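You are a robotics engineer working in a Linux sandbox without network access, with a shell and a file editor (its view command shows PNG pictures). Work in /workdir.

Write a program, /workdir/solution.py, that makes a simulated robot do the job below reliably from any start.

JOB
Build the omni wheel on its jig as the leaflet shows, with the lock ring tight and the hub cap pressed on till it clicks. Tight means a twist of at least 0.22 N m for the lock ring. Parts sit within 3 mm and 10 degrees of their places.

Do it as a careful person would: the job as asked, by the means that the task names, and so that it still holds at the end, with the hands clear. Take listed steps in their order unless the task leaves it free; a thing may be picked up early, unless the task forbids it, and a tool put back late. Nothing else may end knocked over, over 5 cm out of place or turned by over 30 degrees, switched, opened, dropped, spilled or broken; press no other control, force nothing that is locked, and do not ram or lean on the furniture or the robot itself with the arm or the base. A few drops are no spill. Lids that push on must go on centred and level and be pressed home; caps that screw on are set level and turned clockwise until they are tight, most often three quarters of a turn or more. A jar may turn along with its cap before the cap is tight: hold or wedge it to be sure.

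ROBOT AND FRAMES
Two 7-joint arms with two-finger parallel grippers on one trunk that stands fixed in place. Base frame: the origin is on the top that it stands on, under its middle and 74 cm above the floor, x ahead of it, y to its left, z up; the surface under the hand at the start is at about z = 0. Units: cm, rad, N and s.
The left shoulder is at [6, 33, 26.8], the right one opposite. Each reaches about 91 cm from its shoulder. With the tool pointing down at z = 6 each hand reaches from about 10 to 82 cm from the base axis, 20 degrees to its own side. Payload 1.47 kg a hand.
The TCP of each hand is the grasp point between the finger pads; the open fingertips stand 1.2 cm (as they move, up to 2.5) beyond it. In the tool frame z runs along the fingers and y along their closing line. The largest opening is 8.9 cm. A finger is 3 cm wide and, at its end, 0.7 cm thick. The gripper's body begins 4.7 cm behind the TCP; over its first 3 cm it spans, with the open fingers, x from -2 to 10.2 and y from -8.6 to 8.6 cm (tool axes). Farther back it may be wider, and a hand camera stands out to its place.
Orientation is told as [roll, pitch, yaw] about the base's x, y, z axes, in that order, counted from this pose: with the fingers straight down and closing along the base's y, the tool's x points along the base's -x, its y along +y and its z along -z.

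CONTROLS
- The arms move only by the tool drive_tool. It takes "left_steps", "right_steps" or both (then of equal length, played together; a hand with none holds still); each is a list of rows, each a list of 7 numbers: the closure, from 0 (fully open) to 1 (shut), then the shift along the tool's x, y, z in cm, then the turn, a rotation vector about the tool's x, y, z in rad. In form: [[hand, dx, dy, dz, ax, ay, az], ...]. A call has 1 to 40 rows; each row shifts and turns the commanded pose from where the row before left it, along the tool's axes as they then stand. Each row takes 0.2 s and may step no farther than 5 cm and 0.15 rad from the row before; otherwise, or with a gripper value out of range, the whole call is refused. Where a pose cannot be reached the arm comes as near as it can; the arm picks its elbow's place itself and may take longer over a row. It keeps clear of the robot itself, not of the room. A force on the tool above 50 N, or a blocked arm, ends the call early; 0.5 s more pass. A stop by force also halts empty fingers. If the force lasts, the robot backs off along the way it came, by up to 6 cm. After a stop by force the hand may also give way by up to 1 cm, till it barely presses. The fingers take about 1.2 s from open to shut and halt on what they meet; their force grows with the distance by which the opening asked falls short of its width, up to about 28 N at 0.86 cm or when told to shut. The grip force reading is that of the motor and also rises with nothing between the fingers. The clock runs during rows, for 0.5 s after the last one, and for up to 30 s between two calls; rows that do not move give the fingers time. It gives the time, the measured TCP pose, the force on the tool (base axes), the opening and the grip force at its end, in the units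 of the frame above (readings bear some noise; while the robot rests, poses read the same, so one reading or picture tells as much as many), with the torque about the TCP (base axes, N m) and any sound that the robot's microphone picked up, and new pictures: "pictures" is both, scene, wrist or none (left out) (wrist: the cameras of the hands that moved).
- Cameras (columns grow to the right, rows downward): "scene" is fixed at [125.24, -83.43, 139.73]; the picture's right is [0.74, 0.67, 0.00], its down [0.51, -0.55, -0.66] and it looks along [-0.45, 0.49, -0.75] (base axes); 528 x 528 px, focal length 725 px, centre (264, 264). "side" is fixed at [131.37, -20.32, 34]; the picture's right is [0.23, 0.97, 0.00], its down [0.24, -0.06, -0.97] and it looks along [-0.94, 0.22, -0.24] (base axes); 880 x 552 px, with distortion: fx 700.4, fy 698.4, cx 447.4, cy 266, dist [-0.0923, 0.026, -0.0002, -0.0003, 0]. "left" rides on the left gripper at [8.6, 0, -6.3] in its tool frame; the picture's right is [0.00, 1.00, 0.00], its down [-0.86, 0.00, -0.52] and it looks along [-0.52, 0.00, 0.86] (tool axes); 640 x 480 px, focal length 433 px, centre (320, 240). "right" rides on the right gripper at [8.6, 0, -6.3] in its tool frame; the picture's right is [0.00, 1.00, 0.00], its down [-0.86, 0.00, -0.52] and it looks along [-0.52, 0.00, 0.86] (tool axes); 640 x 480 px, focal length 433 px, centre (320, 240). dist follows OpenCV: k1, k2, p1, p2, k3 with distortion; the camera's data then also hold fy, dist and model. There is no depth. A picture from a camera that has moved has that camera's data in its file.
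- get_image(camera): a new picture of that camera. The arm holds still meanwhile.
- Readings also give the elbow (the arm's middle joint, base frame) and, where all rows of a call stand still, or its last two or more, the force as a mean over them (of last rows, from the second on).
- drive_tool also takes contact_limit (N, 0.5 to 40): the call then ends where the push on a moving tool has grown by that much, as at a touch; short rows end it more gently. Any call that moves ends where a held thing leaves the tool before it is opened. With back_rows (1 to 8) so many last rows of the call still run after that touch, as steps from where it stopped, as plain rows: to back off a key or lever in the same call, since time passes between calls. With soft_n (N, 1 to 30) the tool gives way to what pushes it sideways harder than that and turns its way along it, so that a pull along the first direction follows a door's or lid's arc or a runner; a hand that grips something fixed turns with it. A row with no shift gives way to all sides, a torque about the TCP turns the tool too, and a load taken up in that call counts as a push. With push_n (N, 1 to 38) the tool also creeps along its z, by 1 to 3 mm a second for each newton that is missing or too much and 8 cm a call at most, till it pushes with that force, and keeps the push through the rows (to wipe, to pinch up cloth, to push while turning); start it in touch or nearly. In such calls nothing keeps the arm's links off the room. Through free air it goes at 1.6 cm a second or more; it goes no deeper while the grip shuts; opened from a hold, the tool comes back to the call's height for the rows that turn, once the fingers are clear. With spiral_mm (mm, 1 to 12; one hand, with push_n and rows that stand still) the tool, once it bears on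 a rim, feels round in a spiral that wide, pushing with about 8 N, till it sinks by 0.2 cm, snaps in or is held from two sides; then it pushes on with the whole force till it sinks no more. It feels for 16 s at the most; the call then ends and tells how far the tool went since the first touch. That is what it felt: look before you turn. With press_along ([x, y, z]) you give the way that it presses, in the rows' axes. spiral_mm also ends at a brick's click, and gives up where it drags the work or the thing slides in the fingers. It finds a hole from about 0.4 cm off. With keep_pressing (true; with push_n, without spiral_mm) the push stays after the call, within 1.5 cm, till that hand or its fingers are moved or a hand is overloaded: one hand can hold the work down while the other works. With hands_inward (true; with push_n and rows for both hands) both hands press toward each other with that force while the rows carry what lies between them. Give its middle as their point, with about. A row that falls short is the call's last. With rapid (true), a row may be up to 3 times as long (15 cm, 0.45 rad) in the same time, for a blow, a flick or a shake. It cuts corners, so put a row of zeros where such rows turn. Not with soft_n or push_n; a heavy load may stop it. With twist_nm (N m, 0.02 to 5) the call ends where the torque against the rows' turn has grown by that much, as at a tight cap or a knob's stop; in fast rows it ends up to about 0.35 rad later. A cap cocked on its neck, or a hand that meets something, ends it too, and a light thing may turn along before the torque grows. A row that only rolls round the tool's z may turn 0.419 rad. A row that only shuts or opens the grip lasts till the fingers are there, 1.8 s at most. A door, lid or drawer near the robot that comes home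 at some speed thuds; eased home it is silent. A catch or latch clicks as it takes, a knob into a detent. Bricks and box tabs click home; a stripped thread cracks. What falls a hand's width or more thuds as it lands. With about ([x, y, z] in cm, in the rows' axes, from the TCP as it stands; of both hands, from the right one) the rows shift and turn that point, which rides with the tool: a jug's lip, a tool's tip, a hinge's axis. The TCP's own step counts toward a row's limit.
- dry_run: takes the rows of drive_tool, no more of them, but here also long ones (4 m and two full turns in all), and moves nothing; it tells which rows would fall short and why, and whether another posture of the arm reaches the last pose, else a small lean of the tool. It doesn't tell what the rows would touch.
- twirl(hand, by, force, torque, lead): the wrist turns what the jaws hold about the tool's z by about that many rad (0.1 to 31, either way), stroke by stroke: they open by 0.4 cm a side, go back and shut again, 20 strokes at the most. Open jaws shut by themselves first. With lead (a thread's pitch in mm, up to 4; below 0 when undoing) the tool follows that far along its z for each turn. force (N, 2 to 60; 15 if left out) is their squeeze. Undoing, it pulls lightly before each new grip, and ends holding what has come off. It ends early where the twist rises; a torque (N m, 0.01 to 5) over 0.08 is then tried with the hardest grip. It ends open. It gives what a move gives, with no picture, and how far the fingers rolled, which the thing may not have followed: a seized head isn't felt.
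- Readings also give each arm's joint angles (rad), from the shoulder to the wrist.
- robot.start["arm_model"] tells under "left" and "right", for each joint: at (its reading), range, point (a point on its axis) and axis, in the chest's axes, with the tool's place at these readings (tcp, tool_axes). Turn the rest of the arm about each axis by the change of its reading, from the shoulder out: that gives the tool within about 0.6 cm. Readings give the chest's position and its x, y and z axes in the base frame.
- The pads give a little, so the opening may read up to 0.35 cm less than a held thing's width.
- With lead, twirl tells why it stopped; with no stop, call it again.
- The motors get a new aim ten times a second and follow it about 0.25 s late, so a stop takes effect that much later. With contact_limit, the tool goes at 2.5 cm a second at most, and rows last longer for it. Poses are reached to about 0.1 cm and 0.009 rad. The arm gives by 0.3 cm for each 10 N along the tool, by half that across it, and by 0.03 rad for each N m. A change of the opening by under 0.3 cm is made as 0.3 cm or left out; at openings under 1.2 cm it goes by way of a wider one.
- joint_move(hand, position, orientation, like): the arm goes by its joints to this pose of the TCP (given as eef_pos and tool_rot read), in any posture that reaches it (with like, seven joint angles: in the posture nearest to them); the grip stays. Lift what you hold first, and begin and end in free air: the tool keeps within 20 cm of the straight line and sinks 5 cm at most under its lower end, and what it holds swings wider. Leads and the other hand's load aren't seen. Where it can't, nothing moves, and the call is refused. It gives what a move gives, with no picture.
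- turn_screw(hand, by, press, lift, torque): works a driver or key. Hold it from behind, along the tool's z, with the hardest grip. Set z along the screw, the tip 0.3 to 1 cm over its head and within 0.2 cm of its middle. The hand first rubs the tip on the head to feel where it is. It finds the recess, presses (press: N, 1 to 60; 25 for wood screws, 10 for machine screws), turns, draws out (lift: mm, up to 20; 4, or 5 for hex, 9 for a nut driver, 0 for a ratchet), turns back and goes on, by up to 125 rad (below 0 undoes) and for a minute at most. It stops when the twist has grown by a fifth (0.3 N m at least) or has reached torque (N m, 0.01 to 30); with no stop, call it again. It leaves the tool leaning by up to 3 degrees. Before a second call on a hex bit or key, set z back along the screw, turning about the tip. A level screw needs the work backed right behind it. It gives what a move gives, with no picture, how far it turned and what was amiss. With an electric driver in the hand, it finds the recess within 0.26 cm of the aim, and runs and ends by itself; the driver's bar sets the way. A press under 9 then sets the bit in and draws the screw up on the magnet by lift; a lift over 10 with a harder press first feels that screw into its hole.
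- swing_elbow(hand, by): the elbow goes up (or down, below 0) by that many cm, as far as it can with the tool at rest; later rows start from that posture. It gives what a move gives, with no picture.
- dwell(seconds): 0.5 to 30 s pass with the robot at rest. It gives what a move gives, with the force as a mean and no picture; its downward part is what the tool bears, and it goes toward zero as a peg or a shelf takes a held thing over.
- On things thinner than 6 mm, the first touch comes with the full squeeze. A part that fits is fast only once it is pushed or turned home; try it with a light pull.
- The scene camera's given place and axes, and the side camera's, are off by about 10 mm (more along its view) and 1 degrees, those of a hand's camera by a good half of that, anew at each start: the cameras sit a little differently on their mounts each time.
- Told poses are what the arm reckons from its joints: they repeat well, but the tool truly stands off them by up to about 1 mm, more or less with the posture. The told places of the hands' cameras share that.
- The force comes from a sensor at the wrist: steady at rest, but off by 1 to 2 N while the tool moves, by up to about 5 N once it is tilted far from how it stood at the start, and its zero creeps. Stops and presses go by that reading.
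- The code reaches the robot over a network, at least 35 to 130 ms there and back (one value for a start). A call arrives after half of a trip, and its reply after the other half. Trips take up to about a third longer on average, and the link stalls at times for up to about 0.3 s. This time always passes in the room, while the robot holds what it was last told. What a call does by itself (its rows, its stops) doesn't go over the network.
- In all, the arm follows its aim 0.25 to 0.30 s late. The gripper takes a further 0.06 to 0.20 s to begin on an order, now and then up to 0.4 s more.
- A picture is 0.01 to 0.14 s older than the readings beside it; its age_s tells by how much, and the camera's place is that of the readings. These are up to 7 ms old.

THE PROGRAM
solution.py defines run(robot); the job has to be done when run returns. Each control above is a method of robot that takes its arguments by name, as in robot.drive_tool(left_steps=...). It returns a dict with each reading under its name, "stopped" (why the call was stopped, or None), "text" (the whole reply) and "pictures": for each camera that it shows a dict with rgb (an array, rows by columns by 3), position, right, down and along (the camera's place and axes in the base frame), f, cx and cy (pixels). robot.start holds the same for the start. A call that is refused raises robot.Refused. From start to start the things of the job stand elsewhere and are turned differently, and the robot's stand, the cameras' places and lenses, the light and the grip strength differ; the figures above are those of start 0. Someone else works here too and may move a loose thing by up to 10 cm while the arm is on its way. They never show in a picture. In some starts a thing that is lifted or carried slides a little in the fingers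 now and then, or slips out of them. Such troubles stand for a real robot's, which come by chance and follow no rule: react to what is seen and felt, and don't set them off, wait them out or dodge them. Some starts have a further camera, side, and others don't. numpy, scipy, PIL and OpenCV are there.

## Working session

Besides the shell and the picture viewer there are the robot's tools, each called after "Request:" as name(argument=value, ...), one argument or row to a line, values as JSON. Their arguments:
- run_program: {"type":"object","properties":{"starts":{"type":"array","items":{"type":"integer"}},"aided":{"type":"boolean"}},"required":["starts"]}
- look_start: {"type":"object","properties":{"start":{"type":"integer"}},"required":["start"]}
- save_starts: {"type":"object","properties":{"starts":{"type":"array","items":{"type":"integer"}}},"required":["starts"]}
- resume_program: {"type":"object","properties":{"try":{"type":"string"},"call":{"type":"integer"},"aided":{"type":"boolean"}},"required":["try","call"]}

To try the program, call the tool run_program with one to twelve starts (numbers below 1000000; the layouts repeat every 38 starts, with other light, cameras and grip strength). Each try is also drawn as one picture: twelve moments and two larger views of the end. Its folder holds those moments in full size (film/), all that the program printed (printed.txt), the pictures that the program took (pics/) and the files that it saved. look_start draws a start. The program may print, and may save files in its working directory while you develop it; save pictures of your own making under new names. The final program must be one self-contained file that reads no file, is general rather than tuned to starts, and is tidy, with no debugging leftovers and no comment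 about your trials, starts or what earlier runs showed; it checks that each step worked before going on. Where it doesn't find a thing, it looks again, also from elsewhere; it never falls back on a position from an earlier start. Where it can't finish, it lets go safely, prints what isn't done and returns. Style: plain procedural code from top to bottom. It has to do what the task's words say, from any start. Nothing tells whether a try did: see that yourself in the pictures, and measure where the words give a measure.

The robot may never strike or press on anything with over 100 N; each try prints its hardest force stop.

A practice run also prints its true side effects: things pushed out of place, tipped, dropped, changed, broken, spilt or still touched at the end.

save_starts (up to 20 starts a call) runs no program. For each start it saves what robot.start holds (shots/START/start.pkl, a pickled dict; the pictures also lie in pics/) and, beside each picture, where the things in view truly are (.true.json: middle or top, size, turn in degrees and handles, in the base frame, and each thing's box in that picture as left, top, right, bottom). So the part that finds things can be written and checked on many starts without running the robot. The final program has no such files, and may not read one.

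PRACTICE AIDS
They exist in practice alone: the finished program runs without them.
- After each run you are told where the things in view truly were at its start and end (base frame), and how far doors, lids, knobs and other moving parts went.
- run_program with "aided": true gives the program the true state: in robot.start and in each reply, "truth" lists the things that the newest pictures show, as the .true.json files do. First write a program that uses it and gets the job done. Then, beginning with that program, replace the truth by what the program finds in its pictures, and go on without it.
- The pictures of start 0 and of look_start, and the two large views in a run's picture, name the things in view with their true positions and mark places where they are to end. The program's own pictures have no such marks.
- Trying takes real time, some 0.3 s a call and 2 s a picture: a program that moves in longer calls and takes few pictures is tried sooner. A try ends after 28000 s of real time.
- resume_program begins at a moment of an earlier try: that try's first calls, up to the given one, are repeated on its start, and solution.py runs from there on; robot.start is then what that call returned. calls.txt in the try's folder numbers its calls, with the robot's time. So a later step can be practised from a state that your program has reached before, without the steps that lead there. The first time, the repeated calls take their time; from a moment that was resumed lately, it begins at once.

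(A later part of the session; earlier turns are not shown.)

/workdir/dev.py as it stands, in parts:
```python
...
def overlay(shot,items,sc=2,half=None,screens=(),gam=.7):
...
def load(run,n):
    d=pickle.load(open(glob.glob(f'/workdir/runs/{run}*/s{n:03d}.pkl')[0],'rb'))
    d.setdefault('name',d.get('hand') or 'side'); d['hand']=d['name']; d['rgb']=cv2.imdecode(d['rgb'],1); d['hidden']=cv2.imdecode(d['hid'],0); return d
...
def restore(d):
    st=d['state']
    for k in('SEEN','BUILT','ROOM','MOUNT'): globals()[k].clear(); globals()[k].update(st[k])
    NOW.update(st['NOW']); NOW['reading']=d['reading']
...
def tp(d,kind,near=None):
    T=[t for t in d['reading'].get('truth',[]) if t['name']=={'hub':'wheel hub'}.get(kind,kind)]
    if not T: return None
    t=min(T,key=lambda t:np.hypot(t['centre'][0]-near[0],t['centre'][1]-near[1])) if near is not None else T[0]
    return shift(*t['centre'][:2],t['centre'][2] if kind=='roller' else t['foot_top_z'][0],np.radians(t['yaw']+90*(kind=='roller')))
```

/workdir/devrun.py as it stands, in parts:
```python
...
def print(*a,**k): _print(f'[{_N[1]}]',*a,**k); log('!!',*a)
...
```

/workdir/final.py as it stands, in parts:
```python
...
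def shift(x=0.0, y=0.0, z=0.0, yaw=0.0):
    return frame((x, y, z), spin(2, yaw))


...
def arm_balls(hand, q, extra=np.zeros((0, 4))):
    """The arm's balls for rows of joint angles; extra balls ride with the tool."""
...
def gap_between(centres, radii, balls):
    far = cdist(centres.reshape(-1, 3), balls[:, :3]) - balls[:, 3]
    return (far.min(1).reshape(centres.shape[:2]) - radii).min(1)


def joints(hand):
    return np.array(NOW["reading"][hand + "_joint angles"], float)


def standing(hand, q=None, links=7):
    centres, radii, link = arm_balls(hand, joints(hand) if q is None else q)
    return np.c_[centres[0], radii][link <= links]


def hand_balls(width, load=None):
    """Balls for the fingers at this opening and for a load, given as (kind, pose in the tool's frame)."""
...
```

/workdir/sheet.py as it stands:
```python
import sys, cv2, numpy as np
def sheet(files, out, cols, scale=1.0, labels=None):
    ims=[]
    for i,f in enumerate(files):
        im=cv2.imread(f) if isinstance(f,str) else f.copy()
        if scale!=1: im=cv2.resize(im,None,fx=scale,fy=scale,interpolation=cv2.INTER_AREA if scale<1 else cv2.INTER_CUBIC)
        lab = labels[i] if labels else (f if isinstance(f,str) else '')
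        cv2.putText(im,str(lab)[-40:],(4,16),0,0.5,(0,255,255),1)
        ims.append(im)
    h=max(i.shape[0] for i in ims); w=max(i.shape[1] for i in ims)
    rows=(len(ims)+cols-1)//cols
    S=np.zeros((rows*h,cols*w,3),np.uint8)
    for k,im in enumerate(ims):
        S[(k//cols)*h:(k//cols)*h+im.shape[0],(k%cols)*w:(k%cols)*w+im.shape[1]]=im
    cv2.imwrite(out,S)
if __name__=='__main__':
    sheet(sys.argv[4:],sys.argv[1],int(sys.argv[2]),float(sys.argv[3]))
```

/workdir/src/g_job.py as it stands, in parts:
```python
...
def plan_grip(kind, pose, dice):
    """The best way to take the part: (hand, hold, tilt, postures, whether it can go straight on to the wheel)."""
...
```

```bash
cd /workdir && for s in 0 3 7; do echo "--- $s"; grep -B14 -A22 -m1 "sit right" runs/018_start$s/log.txt | grep -v -E "seen_in_hand|remeasure" | cut -c1-200|head -12;  grep -A22 -m1 "sit right" runs/018_start$s/log.txt | grep "] judge"| cut -c1-200; done; echo --- 6; grep -E "check_load|judge|bring|!!|drive_tool" runs/018_start6/log.txt | sed -n '9,60p' | cut -c1-170
```

```text
--- 0
[240 t=334 r=402] check_load [-0.   -0.06  0.15 -0.   -0.    0.  ] w 2.67
[243 t=337 r=405] check_load [-0.   -0.06  0.14 -0.   -0.    0.  ] w 2.67
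[245 t=339 r=410]     drive_tool {'contact_limit': 4} (44.81 6.46 7.07 y-90.2 t0.6) F [0.0, 0.4, 1.5] T [0.01, 0.02, 0.01] stopped in row 4 (left hand): touch
[245 t=339 r=410] bring (44.78 6.52 5.00 y-89.6 t0.0) part (44.81 6.47 5.05 y-90.0 t0.4) q [ 0.55  0.24  0.05  2.24 -0.01  0.65 -0.97]
[252 t=345 r=417]   fit judge roller [58, 59] (44.84 6.39 4.55 y-90.4 t1.8) 0.98   err 0.04 -0.11 0.25 yaw -0 
[252 t=345 r=417] judge ('roller', 2) False [ 0.13  0.06  0.25  0.   -0.03 -0.01]
[252 t=345 r=417] !! roller: it doesn't sit right
[261 t=359 r=430]   fit judge roller [60, 61, 62] (52.71 11.11 4.27 y150.9 t0.2) 0.88   err 0.01 0.11 -0.03 yaw -0 
[261 t=359 r=430] judge ('roller', 0) True [-0.03 -0.01 -0.03  0.   -0.    0.02]
[261 t=359 r=430]   fit judge roller [60, 61, 62] (47.48 11.14 4.30 y-150.3 t0.0) 0.00   err -5.22 0.14 0.00 yaw -31 
[261 t=359 r=430] judge ('roller', 1) False None
[261 t=359 r=430]   fit judge roller [60, 61, 62] (44.84 6.59 4.23 y-88.9 t1.9) 0.84   err 0.04 0.09 -0.07 yaw 1 
[261 t=359 r=430] judge ('roller', 0) True [-0.03 -0.01 -0.03  0.   -0.    0.02]
[261 t=359 r=430] judge ('roller', 1) False None
[261 t=359 r=430] judge ('roller', 2) True [ 0.06 -0.02 -0.07  0.   -0.03  0.02]
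[261 t=359 r=430] judge ('roller', 3) True [-0.04 -0.03 -0.07  0.    0.03  0.01]
[261 t=359 r=430] judge ('roller', 4) True [ 0.03 -0.02 -0.06 -0.   -0.    0.  ]
[261 t=359 r=430] judge ('roller', 5) True [ 0.07  0.03 -0.02 -0.    0.01 -0.  ]
--- 3
[228 t=293 r=360] check_load [-0.    0.02  0.01  0.    0.   -0.  ] w 2.68
[231 t=296 r=364] check_load [-0.  0.  0.  0.  0. -0.] w 2.68
[233 t=298 r=367] bring (55.19 -6.39 5.00 y-90.0 t0.0) part (55.20 -6.42 5.01 y-90.4 t0.2) q [ 0.5   0.48 -0.01  1.86  0.01  0.79 -1.08]
[240 t=304 r=372]   fit judge roller [55, 56] (55.22 -6.22 4.59 y89.8 t2.0) 0.91   err 0.02 0.28 0.29 yaw -0 
[240 t=304 r=372] judge ('roller', 0) False [ 0.17 -0.03  0.29 -0.   -0.03 -0.  ]
[240 t=304 r=372] !! roller: it doesn't sit right
[249 t=315 r=384]   fit judge roller [57, 58, 59] (55.30 -6.46 4.28 y91.6 t0.5) 0.80   err 0.10 0.04 -0.02 yaw 2 
[249 t=315 r=384] judge ('roller', 0) True [ 0.03 -0.08 -0.02  0.   -0.01  0.03]
[249 t=315 r=384]   fit judge roller [57, 58, 59] (52.65 -1.90 4.25 y150.9 t2.1) 0.89   err 0.05 0.10 -0.05 yaw 1 
[249 t=315 r=384] judge ('roller', 1) True [ 0.01 -0.1  -0.05 -0.    0.04  0.01]
[249 t=315 r=384]   fit judge roller [57, 58, 59] (47.40 -1.94 4.26 y-150.3 t0.7) 0.88   err 0.00 0.06 -0.04 yaw -0 
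[249 t=315 r=384] judge ('roller', 2) True [-0.02 -0.06 -0.04  0.   -0.01 -0.01]
[249 t=315 r=384] judge ('roller', 0) True [ 0.03 -0.08 -0.02  0.   -0.01  0.03]
[249 t=315 r=384] judge ('roller', 1) True [ 0.01 -0.1  -0.05 -0.    0.04  0.01]
[249 t=315 r=384] judge ('roller', 2) True [-0.02 -0.06 -0.04  0.   -0.01 -0.01]
[249 t=315 r=384] judge ('roller', 3) False None
[249 t=315 r=384] judge ('roller', 4) True [-0.05  0.05 -0.04 -0.   -0.01  0.  ]
[249 t=315 r=384] judge ('roller', 5) False None
--- 7
[252 t=366 r=413] check_load [-0.    0.05 -0.04  0.    0.   -0.  ] w 2.68
[255 t=368 r=418] check_load [-0.    0.04 -0.06  0.    0.   -0.  ] w 2.68
[257 t=371 r=421] bring (41.46 0.15 5.00 y179.6 t0.0) part (41.42 0.21 4.93 y179.3 t0.3) q [ 0.7   0.29  0.05  2.17 -0.02  0.68 -2.36]
[264 t=377 r=427]   fit judge roller [58, 59] (41.27 0.20 4.59 y178.7 t2.5) 0.98   err -0.23 -0.00 0.29 yaw -0 
[264 t=377 r=427] judge ('roller', 1) False [ 0.19 -0.04  0.29  0.   -0.04 -0.02]
[264 t=377 r=427] !! roller: it doesn't sit right
[273 t=388 r=438]   fit judge roller [60, 61, 62] (46.03 -2.51 4.23 y121.0 t2.8) 0.83   err 0.03 -0.11 -0.07 yaw 1 
[273 t=388 r=438] judge ('roller', 0) True [-0.02  0.02 -0.07 -0.   -0.05  0.03]
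[273 t=388 r=438]   fit judge roller [60, 61, 62] (41.50 0.18 4.26 y177.1 t1.9) 0.83   err -0.00 -0.02 -0.04 yaw -2 
[273 t=388 r=438] judge ('roller', 1) True [ 0.06 -0.02 -0.04 -0.    0.03 -0.04]
[273 t=388 r=438]   fit judge roller [60, 61, 62] (36.98 -2.45 4.23 y-119.4 t1.0) 0.82   err -0.02 -0.05 -0.07 yaw 1 
[273 t=388 r=438] judge ('roller', 2) True [ 0.07 -0.03 -0.07  0.   -0.02  0.02]
[273 t=388 r=438] judge ('roller', 0) True [-0.02  0.02 -0.07 -0.   -0.05  0.03]
[273 t=388 r=438] judge ('roller', 1) True [ 0.06 -0.02 -0.04 -0.    0.03 -0.04]
[273 t=388 r=438] judge ('roller', 2) True [ 0.07 -0.03 -0.07  0.   -0.02  0.02]
[273 t=388 r=438] judge ('roller', 3) False None
[273 t=388 r=438] judge ('roller', 4) True [-0.03 -0.04 -0.03  0.    0.01  0.01]
[273 t=388 r=438] judge ('roller', 5) True [ 0.06  0.02 -0.02 -0.    0.05  0.  ]
--- 6
[93 t=153 r=187] check_load [-0.02 -0.04  0.04  0.   -0.   -0.  ] w 6.79
[95 t=160 r=196]     drive_tool {'contact_limit': 4} (26.44 -14.94 5.80 y0.2 t0.4) F [0.0, -0.7, 0.7] T [0.09, 0.02, 0.01] stopped in row 22 (right hand): touch
[95 t=160 r=196] bring (26.51 -14.91 3.70 y30.6 t0.0) part (26.53 -15.03 3.74 y30.4 t0.1) q [ 0.69 -0.31  0.04  2.93  0.02  0.53  0.7 ]
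[102 t=166 r=202]   fit judge grooved plate [25, 26] (26.52 -14.98 3.66 y30.1 t0.4) 0.55   err 0.02 0.02 -0.04 yaw 0 
[102 t=166 r=202] judge grooved plate True [-0.02 -0.06 -0.04  0.01  0.   -0.01]
[122 t=192 r=231] check_load [-0.    0.05  0.01 -0.    0.   -0.  ] w 2.67
[125 t=195 r=235] check_load [-0.    0.07  0.02 -0.    0.   -0.  ] w 2.67
[127 t=197 r=238] bring (26.57 -20.14 5.00 y0.1 t0.0) part (26.55 -20.16 4.98 y0.1 t0.1) q [ 0.42 -0.28  0.04  2.8   0.18  0.91  0.31]
[134 t=203 r=245]   fit judge roller [32, 33] (26.46 -20.16 4.25 y-0.9 t0.1) 0.93   err 0.06 0.04 -0.05 yaw 0 
[134 t=203 r=245] judge ('roller', 4) True [-0.11 -0.02 -0.05  0.   -0.   -0.02]
[154 t=228 r=274] check_load [-0.    0.03 -0.03  0.   -0.    0.  ] w 2.67
[157 t=231 r=278] check_load [-0.    0.03 -0.03  0.   -0.    0.  ] w 2.67
[159 t=234 r=281] bring (31.00 -17.53 5.00 y59.7 t0.0) part (31.00 -17.48 4.99 y59.5 t0.2) q [ 0.55 -0.24  0.03  2.78 -0.06  0.69 -0.41]
[166 t=240 r=287]   fit judge roller [39, 40] (31.04 -17.56 4.09 y60.0 t2.6) 0.95   err 0.04 0.14 -0.01 yaw 3 tilt 88 
[166 t=240 r=287] judge ('roller', 5) True [-0.01 -0.05 -0.21 -0.   -0.05  0.  ]
[170 t=245 r=294] !! roller: it is not where it seemed to be
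[189 t=271 r=321] check_load [-0.  0.  0. -0. -0.  0.] w 2.67
[192 t=274 r=325] check_load [ 0.   -0.01  0.01 -0.   -0.    0.  ] w 2.67
[194 t=276 r=328] bring (26.16 -9.70 5.00 y2.3 t0.0) part (26.21 -9.66 5.08 y2.4 t0.3) q [ 0.77 -0.2   0.07  2.75  0.13  0.67  0.68]
[201 t=282 r=335]   fit judge roller [47, 48] (26.32 -9.89 4.59 y-171.9 t7.3) 0.97   err 0.02 0.11 -0.01 yaw -27 tilt 98 
[201 t=282 r=335] judge ('roller', 1) False [-0.15  0.19  0.29 -0.   -0.13  0.1 ]
[201 t=282 r=335] !! roller: it doesn't sit right
[210 t=294 r=347]   fit judge roller [49, 50, 51] (30.88 -12.09 4.30 y122.6 t0.0) 0.00   err 4.58 -2.09 -0.30 yaw -2 tilt 98 
[210 t=294 r=347] judge ('roller', 0) False None
[210 t=294 r=347]   fit judge roller [49, 50, 51] (26.28 -9.85 4.58 y-171.8 t9.1) 0.88   err -0.02 0.15 -0.02 yaw -27 tilt 98 
[210 t=294 r=347] judge ('roller', 1) False [-0.01  0.15  0.28 -0.   -0.16  0.1 ]
[210 t=294 r=347]   fit judge roller [49, 50, 51] (21.88 -12.50 4.30 y-117.4 t0.0) 0.00   err -4.42 -2.50 -0.30 yaw 28 tilt 98 
[210 t=294 r=347] judge ('roller', 2) False None
[210 t=294 r=347]   fit judge roller [49, 50, 51] (22.11 -17.69 4.30 y-57.4 t0.0) 0.00   err -4.59 2.51 0.00 yaw 30 
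[210 t=294 r=347] judge ('roller', 3) False None
[210 t=294 r=347]   fit judge roller [49, 50, 51] (26.70 -20.09 4.22 y2.8 t0.5) 0.95   err -0.00 0.11 -0.08 yaw -0 
[210 t=294 r=347] judge ('roller', 4) True [-0.03 -0.   -0.08 -0.   -0.01  0.  ]
[210 t=294 r=347]   fit judge roller [49, 50, 51] (31.16 -17.30 4.25 y62.6 t0.7) 0.90   err -0.04 0.10 -0.05 yaw 1 
[210 t=294 r=347] judge ('roller', 5) True [ 0.01 -0.05 -0.05 -0.   -0.01 -0.  ]
[221 t=310 r=362]     drive_tool {'contact_limit': 5} (26.38 -9.90 7.04 y7.5 t0.2) F [-0.1, -0.1, 0.1] T [-0.02, -0.01, 0.02] stopped in row 2 (right hand): touch
[228 t=318 r=376] check_load [-0.    0.01 -0.08  0.   -0.   -0.  ] w 2.64
[231 t=320 r=381] check_load [-0.    0.01 -0.01  0.   -0.   -0.  ] w 2.64
[233 t=323 r=384]     drive_tool {'contact_limit': 4} (25.62 -9.59 7.79 y6.9 t0.1) F [0.1, 0.3, 0.6] T [0.01, 0.01, 0.0] stopped in row 4 (right hand): touch
[233 t=323 r=384] bring (25.80 -9.72 5.00 y6.4 t0.0) part (25.76 -9.62 5.43 y6.0 t0.3) q [ 0.82 -0.27  0.06  2.81  0.02  0.6   0.73]
[240 t=330 r=391]   fit judge roller [57, 58] (25.80 -9.72 4.30 y-173.6 t0.0) 0.00   err -0.60 1.28 1.50 yaw -19 tilt 129 
[240 t=330 r=391] judge ('roller', 1) False None
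[240 t=330 r=391] !! roller: it doesn't sit right
[249 t=342 r=402]   fit judge roller [59, 60, 61] (30.60 -11.74 4.30 y127.1 t0.0) 0.00   err 4.20 -0.74 1.50 yaw 12 tilt 129 
[249 t=342 r=402] judge ('roller', 0) False None
[249 t=342 r=402]   fit judge roller [59, 60, 61] (25.63 -9.66 4.65 y173.9 t8.4) 0.07   err -0.77 1.34 1.85 yaw -31 tilt 129 
[249 t=342 r=402] judge ('roller', 1) False None
[249 t=342 r=402]   fit judge roller [59, 60, 61] (21.66 -12.85 4.30 y-112.9 t0.0) 0.00   err -4.74 -1.85 1.50 yaw 42 tilt 129 
[249 t=342 r=402] judge ('roller', 2) False None
[249 t=342 r=402]   fit judge roller [59, 60, 61] (22.30 -18.01 4.30 y-52.9 t0.0) 0.00   err -4.80 2.09 0.00 yaw 29 
[249 t=342 r=402] judge ('roller', 3) False None
[249 t=342 r=402]   fit judge roller [59, 60, 61] (27.04 -20.03 4.18 y7.2 t1.1) 0.93   err -0.06 0.07 -0.12 yaw -1 
[249 t=342 r=402] judge ('roller', 4) True [-0.05  0.01 -0.12  0.    0.02  0.  ]
```

```bash
cd /workdir && cat > t19.py <<'E'
from dev import *
ims=[]
for n in (23,45,46,47,48,49):
    s=load('018_start6',n); restore(s)
    ims.append(overlay(s,[],1,gam=.5))
    print(n,[(t['name'][:5],t['centre'],t['yaw'],t['tilt']) for t in s['reading']['truth'] if t['name'] in('roller','grooved plate','wheel hub') and t['centre'][2]>3])
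sheet(ims,'pics/a.png',3,0.85,labels=[23,45,46,47,48,49])
E
python3 t19.py
```

```text
23 [('wheel', [26.5, -15.0, 5.3], 30.0, 0), ('groov', [26.4, -14.8, 12.6], 90.0, 0)]
45 [('wheel', [26.5, -15.0, 5.3], 30.0, 0), ('groov', [26.5, -15.0, 4.3], 89.0, 4), ('rolle', [31.0, -17.7, 4.1], 147.0, 88), ('rolle', [26.4, -20.2, 4.1], 96.0, 92), ('rolle', [26.5, -9.7, 11.3], -93.0, 90)]
46 [('wheel', [26.5, -15.0, 5.3], 30.0, 0), ('groov', [26.5, -15.0, 4.2], 90.0, 2), ('rolle', [31.0, -17.7, 4.2], 148.0, 89), ('rolle', [26.4, -20.2, 4.2], 93.0, 91), ('rolle', [26.0, -9.7, 6.0], -82.0, 90)]
47 [('wheel', [26.5, -15.0, 5.3], 32.0, 0), ('groov', [26.5, -15.0, 4.2], 93.0, 0), ('rolle', [31.2, -17.4, 4.3], 152.0, 90), ('rolle', [26.7, -20.2, 4.3], 93.0, 90), ('rolle', [26.3, -10.0, 4.6], 125.0, 98)]
48 [('wheel', [26.5, -15.0, 5.3], 32.0, 0), ('groov', [26.5, -15.0, 4.2], 93.0, 0), ('rolle', [31.2, -17.4, 4.3], 152.0, 90), ('rolle', [26.7, -20.2, 4.3], 93.0, 90), ('rolle', [26.3, -10.0, 4.6], 125.0, 98)]
49 [('wheel', [26.5, -15.0, 5.3], 32.0, 0), ('groov', [26.5, -15.0, 4.2], 93.0, 0), ('rolle', [31.2, -17.4, 4.3], 152.0, 90), ('rolle', [26.7, -20.2, 4.3], 93.0, 90), ('rolle', [26.3, -10.0, 4.6], 125.0, 98)]
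```

View /workdir/pics/a.png

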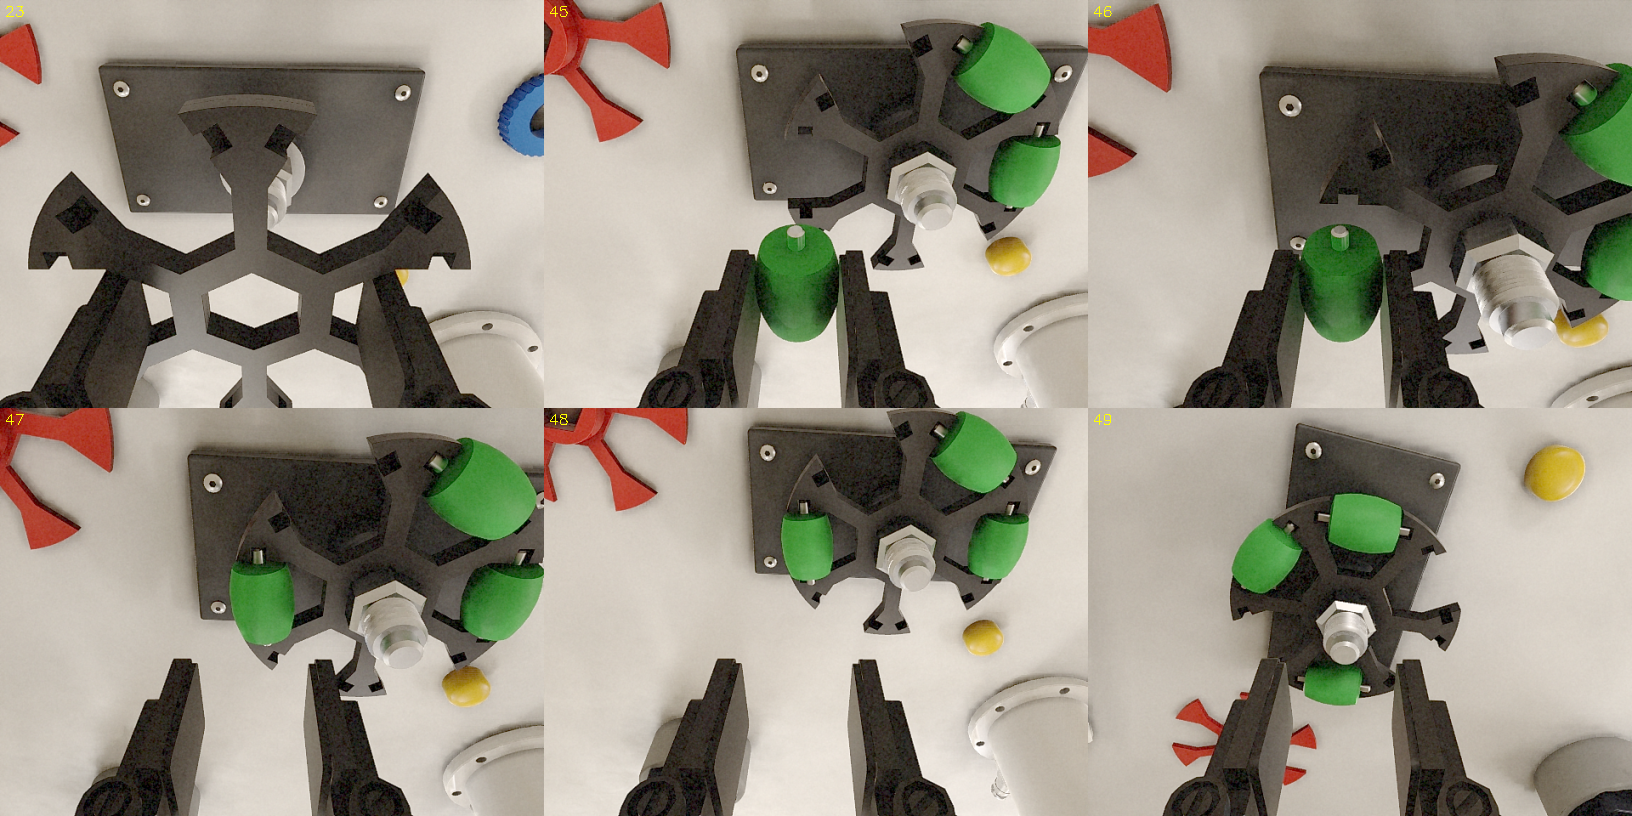

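```bash
cd /workdir && echo --- 3; grep -B16 -A8 -m1 "grip is not" runs/018_start3/log.txt | grep -v -E "judge|remeasure" | cut -c1-200; grep -E "plan_grip grooved|fit take grooved" runs/018_start3/log.txt | cut -c1-200; echo --- 5;  grep -B22 -A3 -m1 "fell short" runs/018_start5/log.txt | grep -v -E "remeasure|seen_in" | cut -c1-260; echo --- 4; sed -n 410,415p runs/018_start4/calls.txt; grep -B8 -A3 -m1 "been moved" runs/018_start4/log.txt | cut -c1-200; echo --- 1; grep -B3 -A3 "no free way" runs/018_start1/log.txt | cut -c1-200
```

```text
--- 3
[318 t=390 r=473] plan_grip cover plate (81.10 -8.02 0.00 y17.2 t0.0) right tilt 0.4 direct False q [ 0.33  1.17 -0.01  0.93  0.    0.65  0.03]
[323 t=398 r=480]   fit locate cover plate [77] (81.67 -7.99 0.00 y16.8 t0.0) 0.92   err -0.03 0.11 0.00 yaw -0 
[323 t=398 r=480] plan_grip cover plate (81.67 -7.99 0.00 y16.8 t0.0) right tilt 0.4 direct False q [ 0.33  1.21 -0.01  0.86 -0.    0.68  0.03]
[328 t=403 r=485]   fit take cover plate [77, 78] (81.68 -7.99 0.00 y16.8 t0.0) 0.93   err -0.02 0.11 0.00 yaw -0 
[328 t=403 r=485]   fit take cover plate [78] (81.68 -7.99 0.00 y16.8 t0.0) 0.93   err -0.02 0.11 0.00 yaw -0 
[333 t=409 r=491]   fit take cover plate [79] (81.68 -7.99 0.00 y16.8 t0.0) 0.00   err -7.02 -4.79 0.00 yaw -1 
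[333 t=409 r=491] !! cover plate: the grip is not right
[335 t=412 r=493] plan_grip cover plate (81.86 -8.09 0.00 y17.2 t0.0) right tilt 0.4 direct False q [ 0.32  1.22 -0.01  0.84 -0.    0.69  0.02]
[339 t=416 r=498]   fit locate cover plate [80] (88.77 -3.10 0.00 y18.5 t0.0) 0.97   err 0.07 0.10 0.00 yaw 1 
[339 t=416 r=498] !! cover plate: no hand reaches it
[339 t=416 r=499] !! cover plate: no hand reaches it
[346 t=425 r=515] !! cover plate: no hand reaches it
[351 t=430 r=523] !! cover plate: no hand reaches it
[468 t=577 r=727] !! Stopped: the cover plate could not be put on. Not put on: cover plate, lock ring, hub cap.
[468 t=577 r=727] end
[63 t=106 r=144] plan_grip grooved plate (87.27 13.49 0.00 y5.7 t0.0) left tilt 0.6 direct False q [ 0.21  1.29  0.02  0.8   0.22  0.47 -0.38]
[67 t=113 r=150] plan_grip grooved plate (85.95 13.79 0.00 y4.6 t0.0) left tilt 0.5 direct False q [ 0.21  1.3   0.02  0.73  0.16  0.63 -0.34]
[72 t=118 r=153]   fit take grooved plate [18, 19] (85.96 13.77 0.05 y4.6 t0.0) 0.69   err 0.06 -0.03 0.05 yaw -0 
[72 t=118 r=153]   fit take grooved plate [19] (85.94 13.77 0.00 y4.6 t0.0) 0.69   err 0.04 -0.03 0.00 yaw -0 
[77 t=124 r=158]   fit take grooved plate [20] (85.94 13.79 0.00 y4.7 t0.0) 0.73   err 0.04 -0.01 0.00 yaw -0 
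[87 t=139 r=174] plan_grip grooved plate (66.33 4.43 0.00 y-90.0 t0.0) left tilt 0.0 direct True q [ 0.44  0.93  0.    1.25 -0.    0.96 -1.65]
[91 t=143 r=178] plan_grip grooved plate (66.27 4.39 0.00 y30.0 t0.0) left tilt 0.0 direct True q [ 0.44  0.93  0.    1.25 -0.    0.96 -1.65]
[96 t=148 r=182]   fit take grooved plate [22, 23] (66.27 4.41 0.02 y30.0 t0.0) 0.84   err -0.03 -0.09 0.02 yaw 0 
[96 t=148 r=182]   fit take grooved plate [23] (66.27 4.43 0.00 y30.0 t0.0) 0.88   err -0.03 -0.07 0.00 yaw 0 
[101 t=154 r=189]   fit take grooved plate [24] (66.21 4.41 0.00 y30.0 t0.0) 0.77   err 0.01 -0.09 0.00 yaw 0 
--- 5
[291 t=364 r=433] plan_grip cover plate (78.84 -14.84 0.00 y5.7 t0.0) right tilt 0.2 direct True q [ 0.29  1.15 -0.08  0.88  0.05  0.92  0.14]
[298 t=376 r=445]   fit locate cover plate [70] (78.45 -14.13 0.00 y3.6 t0.0) 0.90   err 0.05 0.07 0.00 yaw -0 
[298 t=376 r=445] plan_grip cover plate (78.45 -14.13 0.00 y3.6 t0.0) right tilt 0.2 direct True q [ 0.29  1.14 -0.05  0.9   0.    0.91  0.21]
[303 t=381 r=451]   fit take cover plate [70, 71] (78.46 -14.14 0.04 y3.6 t0.0) 0.89   err 0.06 0.06 0.04 yaw -0 
[303 t=381 r=451]   fit take cover plate [71] (78.44 -14.14 0.00 y3.6 t0.0) 0.89   err 0.04 0.06 0.00 yaw -0 
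[308 t=387 r=457]   fit take cover plate [72] (78.48 -14.11 0.00 y3.5 t0.0) 0.86   err 0.08 -0.01 0.00 yaw -0 
[313 t=395 r=467] check_load [ 0.    0.02  0.   -0.   -0.    0.  ] w 4.29
[316 t=397 r=470] check_load [ 0.    0.   -0.01 -0.   -0.    0.  ] w 4.29
[318 t=402 r=476]     drive_tool {'contact_limit': 4} (49.70 -6.53 8.76 y-179.5 t11.5) F [0.2, -0.3, -0.3] T [0.04, 0.01, -0.02] stopped in row 16 (right hand): touch
[319 t=420 r=575]     drive_tool {'push_n': 6, 'spiral_mm': 4} (49.77 -6.61 7.82 y-179.1 t11.7) F [-2.9, 10.5, 4.8] T [0.33, 0.1, 0.0] the right tool went since the first touch: [0.01, -0.08, 0.02]
[319 t=420 r=575] bring (49.99 -6.60 4.60 y-179.8 t0.0) part (50.03 -6.58 4.62 y-179.3 t0.7) q [ 0.48  0.45  0.03  1.87  0.11  1.   -2.72]
[321 t=423 r=581] !! cover plate: the right hand fell short
[323 t=423 r=595] !! cover plate: no hand reaches it
[355 t=469 r=661] !! cover plate: no hand reaches it
[372 t=499 r=706] !! cover plate: no hand reaches it
--- 4
410 691.1 s get_image
411 695.4 s drive_tool
412 697.2 s joint_move
413 698.8 s joint_move
414 700.4 s joint_move
415 700.5 s get_image
[18 t=36 r=67]   fit calibrate jig [2, 3, 4, 5] (31.44 -24.96 0.00 y89.9 t0.1) 0.91  [ 0.2  -0.08  0.29  0.46  0.26  0.14]
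[25 t=57 r=91] fence (56.50 -35.10 0.00 y-90.7 t0.0) 1.5
[40 t=82 r=112]   fit calibrate jig [7, 8, 9, 10] (31.42 -25.01 0.00 y90.0 t0.2) 0.96  [-0.18  0.17 -0.26  0.47  0.31  0.4 ]
[40 t=82 r=115] plan_grip hub (40.06 -27.18 0.00 y0.0 t0.0) right tilt 0.0 direct True q [ 0.17 -0.01  0.    2.7   0.    0.45 -2.45]
[44 t=90 r=121]   fit locate hub [11] (40.72 -27.70 0.00 y6.6 t0.0) 0.81   err -0.08 -0.00 0.00 yaw 1 
[44 t=90 r=122] plan_grip hub (40.72 -27.70 0.00 y6.6 t0.0) left tilt 0.0 direct True q [ 1.05  1.06 -0.    0.96  0.    1.12 -1.45]
[54 t=107 r=133]   fit take hub [11, 12] (40.79 -27.73 -0.15 y6.6 t0.0) 0.33   err -3.01 -6.13 -0.15 yaw -0 
[54 t=107 r=133]   fit take hub [12] (40.65 -27.65 0.00 y4.9 t0.0) 0.03   err -3.15 -6.05 0.00 yaw -2 
[54 t=107 r=134] !! hub: it has been moved
[67 t=125 r=156] plan_grip hub (43.06 -21.66 0.00 y0.0 t0.0) left tilt 0.0 direct True q [ 0.97  0.87 -0.    1.3   0.    0.97 -1.64]
[75 t=141 r=168]   fit locate hub [18] (43.74 -21.60 0.00 y7.2 t0.0) 0.82   err -0.06 -0.00 0.00 yaw 0 
[75 t=141 r=169] plan_grip hub (43.74 -21.60 0.00 y7.2 t0.0) left tilt 0.0 direct True q [ 1.02  0.89 -0.08  1.27  0.08  0.98 -2.61]
--- 1
[95 t=212 r=277]   fit take grooved plate [22] (-9.48 18.00 0.00 y44.7 t0.0) 0.89   err -0.08 -0.10 0.00 yaw -0 
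[95 t=212 r=277]   fit seen_in_hand grooved plate [22] (-9.47 18.03 -0.03 y44.8 t0.1) 0.90   err -0.07 -0.07 -0.03 yaw -0 
[95 t=212 r=277]   fit seen_in_hand grooved plate [22] (-9.47 18.03 -0.03 y44.8 t0.1) 0.90   err -0.07 -0.07 -0.03 yaw -0 
[96 t=213 r=311] !! grooved plate: no free way for the left arm
[105 t=277 r=414]   fit seen_in_hand grooved plate [23] (20.40 -12.33 8.94 y150.1 t0.2) 0.95   err 0.00 -0.03 0.04 yaw 0 
[105 t=277 r=414]   fit seen_in_hand grooved plate [23] (20.40 -12.33 8.94 y150.1 t0.2) 0.95   err -0.00 -0.03 0.04 yaw 0 
[105 t=277 r=414] check_load [-0.    0.01  0.08 -0.    0.    0.  ] w 6.8
```

```bash
cd /workdir && cat > t19.py <<'E'
from dev import *
ims=[]
for run,n,k in (('018_start7',81,'lock ring'),('018_start7',83,'lock ring'),('018_start7',88,'lock ring'),('018_start7',92,'lock ring'),('018_start1',88,'lock ring'),('018_start1',95,'hub cap'),('018_start1',96,'hub cap'),('018_start1',91,'hub cap')):
    s=load(run,n); restore(s)
    T=tp(s,k)
    if k=='lock ring' and T[2,3]<1: T[2,3]=0
    ims.append(overlay(s,[(k,T)],2,100,gam=.55))
sheet(ims,'pics/a.png',4,1,labels=list(range(8)))
E
python3 t19.py
```

```text
(no output)
```

View /workdir/pics/a.png

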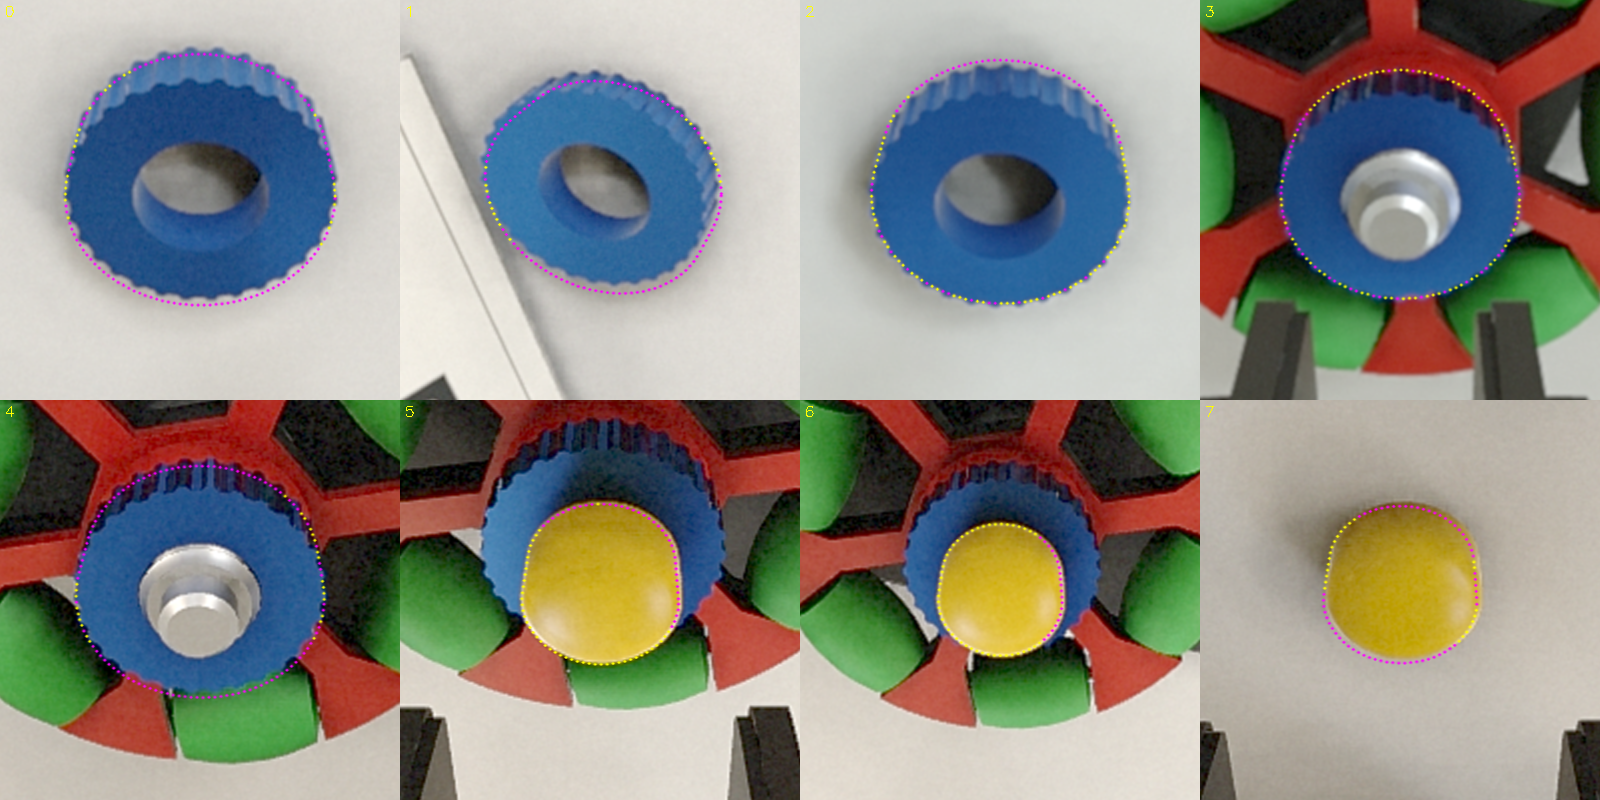

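```bash
cd /workdir && cat > t19.py <<'E'
from dev import *
import glob
fs=sorted(glob.glob('runs/018_start4/s*.pkl'))
for f in fs[88:95]:
    s=load('018_start4',int(f[-7:-4])); print(f[-7:-4],s['name'],s['call'],s['reading']['left_joint angles'],s['reading']['right_joint angles'])
s=load('018_start4',91); restore(s)
q=np.array([1.4,1.16,-0.05,0.85,0.22,0.99,-0.81])
kind='hub cap'; pose=shift(17.79,-40.39)
h,hold,tilt,post,_=plan_grip(kind,pose,lambda:0); print(h,tilt,post)
for q in np.linspace(joints('left'),post[0],4):
    c,r,l=arm_balls('left',q,hand_balls(4.5)); o=standing('right')
    d=cdist(c[0],o[:,:3])-r[:,None]-o[:,3]; i,j=np.unravel_index(d.argmin(),d.shape); print(q.round(2),d.min().round(2),l[i],ARM_LINK[j],c[0][i],o[j],'mast',gap_between(c[:,l>=2],r[l>=2],MAST_BALLS))
E
python3 t19.py; grep -h check_load runs/018*/log.txt | awk '{gsub(/[][]/,""); if ($5*$5+$6*$6+$7*$7>0.03 || $8*$8+$9*$9>0.005) print}' | head -20
```

```text
089 right 407 [0.218, 0.199, -0.021, 1.801, 0.007, 1.143, -1.602] [-0.079, -0.62, 0.414, 2.833, 0.283, 0.935, 1.443]
090 right 410 [0.218, 0.199, -0.021, 1.801, 0.007, 1.143, -1.602] [-0.084, -0.709, 0.37, 2.731, 0.253, 1.122, 1.443]
091 scene 415 [0.627, 0.426, 0.054, 1.421, 0.049, 1.178, -1.323] [1.517, -0.45, 0.052, 1.749, 0.024, 1.845, 1.576]
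092 side 416 [0.627, 0.426, 0.054, 1.421, 0.049, 1.178, -1.323] [1.517, -0.45, 0.052, 1.749, 0.024, 1.845, 1.576]
093 right 422 [0.621, 0.419, 0.056, 1.436, 0.054, 1.164, -1.328] [-1.518, -1.213, 0.127, 2.742, 0.117, 1.609, 0.833]
094 scene 423 [0.621, 0.419, 0.056, 1.436, 0.054, 1.164, -1.328] [-1.518, -1.213, 0.127, 2.742, 0.117, 1.609, 0.833]
095 side 424 [0.621, 0.419, 0.056, 1.436, 0.054, 1.164, -1.328] [-1.518, -1.213, 0.127, 2.742, 0.117, 1.609, 0.833]
left 0.2 [[ 1.417  1.066 -0.101  0.762  0.238  1.173 -0.797]
 [ 1.409  1.099 -0.071  0.83   0.221  1.071 -0.805]
 [ 1.404  1.16  -0.055  0.847  0.215  0.993 -0.814]]
[ 0.63  0.43  0.05  1.42  0.05  1.18 -1.32] 15.83 3 7 [17.627 20.527 51.382] [ 5.145 -0.024 55.693  3.6  ] mast [19.275]
[ 0.89  0.64  0.    1.2   0.11  1.18 -1.15] 10.9 4 7 [30.193  4.649 50.915] [14.53  -2.58  54.896  2.2  ] mast [18.072]
[ 1.15  0.85 -0.05  0.98  0.18  1.17 -0.97] 5.56 4 7 [23.719 -0.806 46.823] [14.53  -2.58  54.896  2.2  ] mast [15.803]
[ 1.42  1.07 -0.1   0.76  0.24  1.17 -0.8 ] 2.35 7 0 [ 14.053 -37.562  16.116] [  6.  -33.   14.8   5.2] mast [8.112]
368 t=595 r=758 check_load  0.04 -0.05 -0.28 -0.27 -0.17 -0.   w 4.28
371 t=597 r=762 check_load  0.05 -0.06 -0.27 -0.27 -0.16  0.   w 4.28
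520 t=686 r=757 check_load  0.15 -0.14 -0.34  0.02 -0.45  0.01 w 2.35
523 t=689 r=759 check_load  0.2  -0.19 -0.37  0.05 -0.85  0.01 w 2.35
55 t=112 r=131 check_load  0.01 -0.   -0.25  0.    0.   -0.   w 2.81
58 t=114 r=134 check_load  0.  -0.  -0.2  0.   0.  -0.  w 2.81
```

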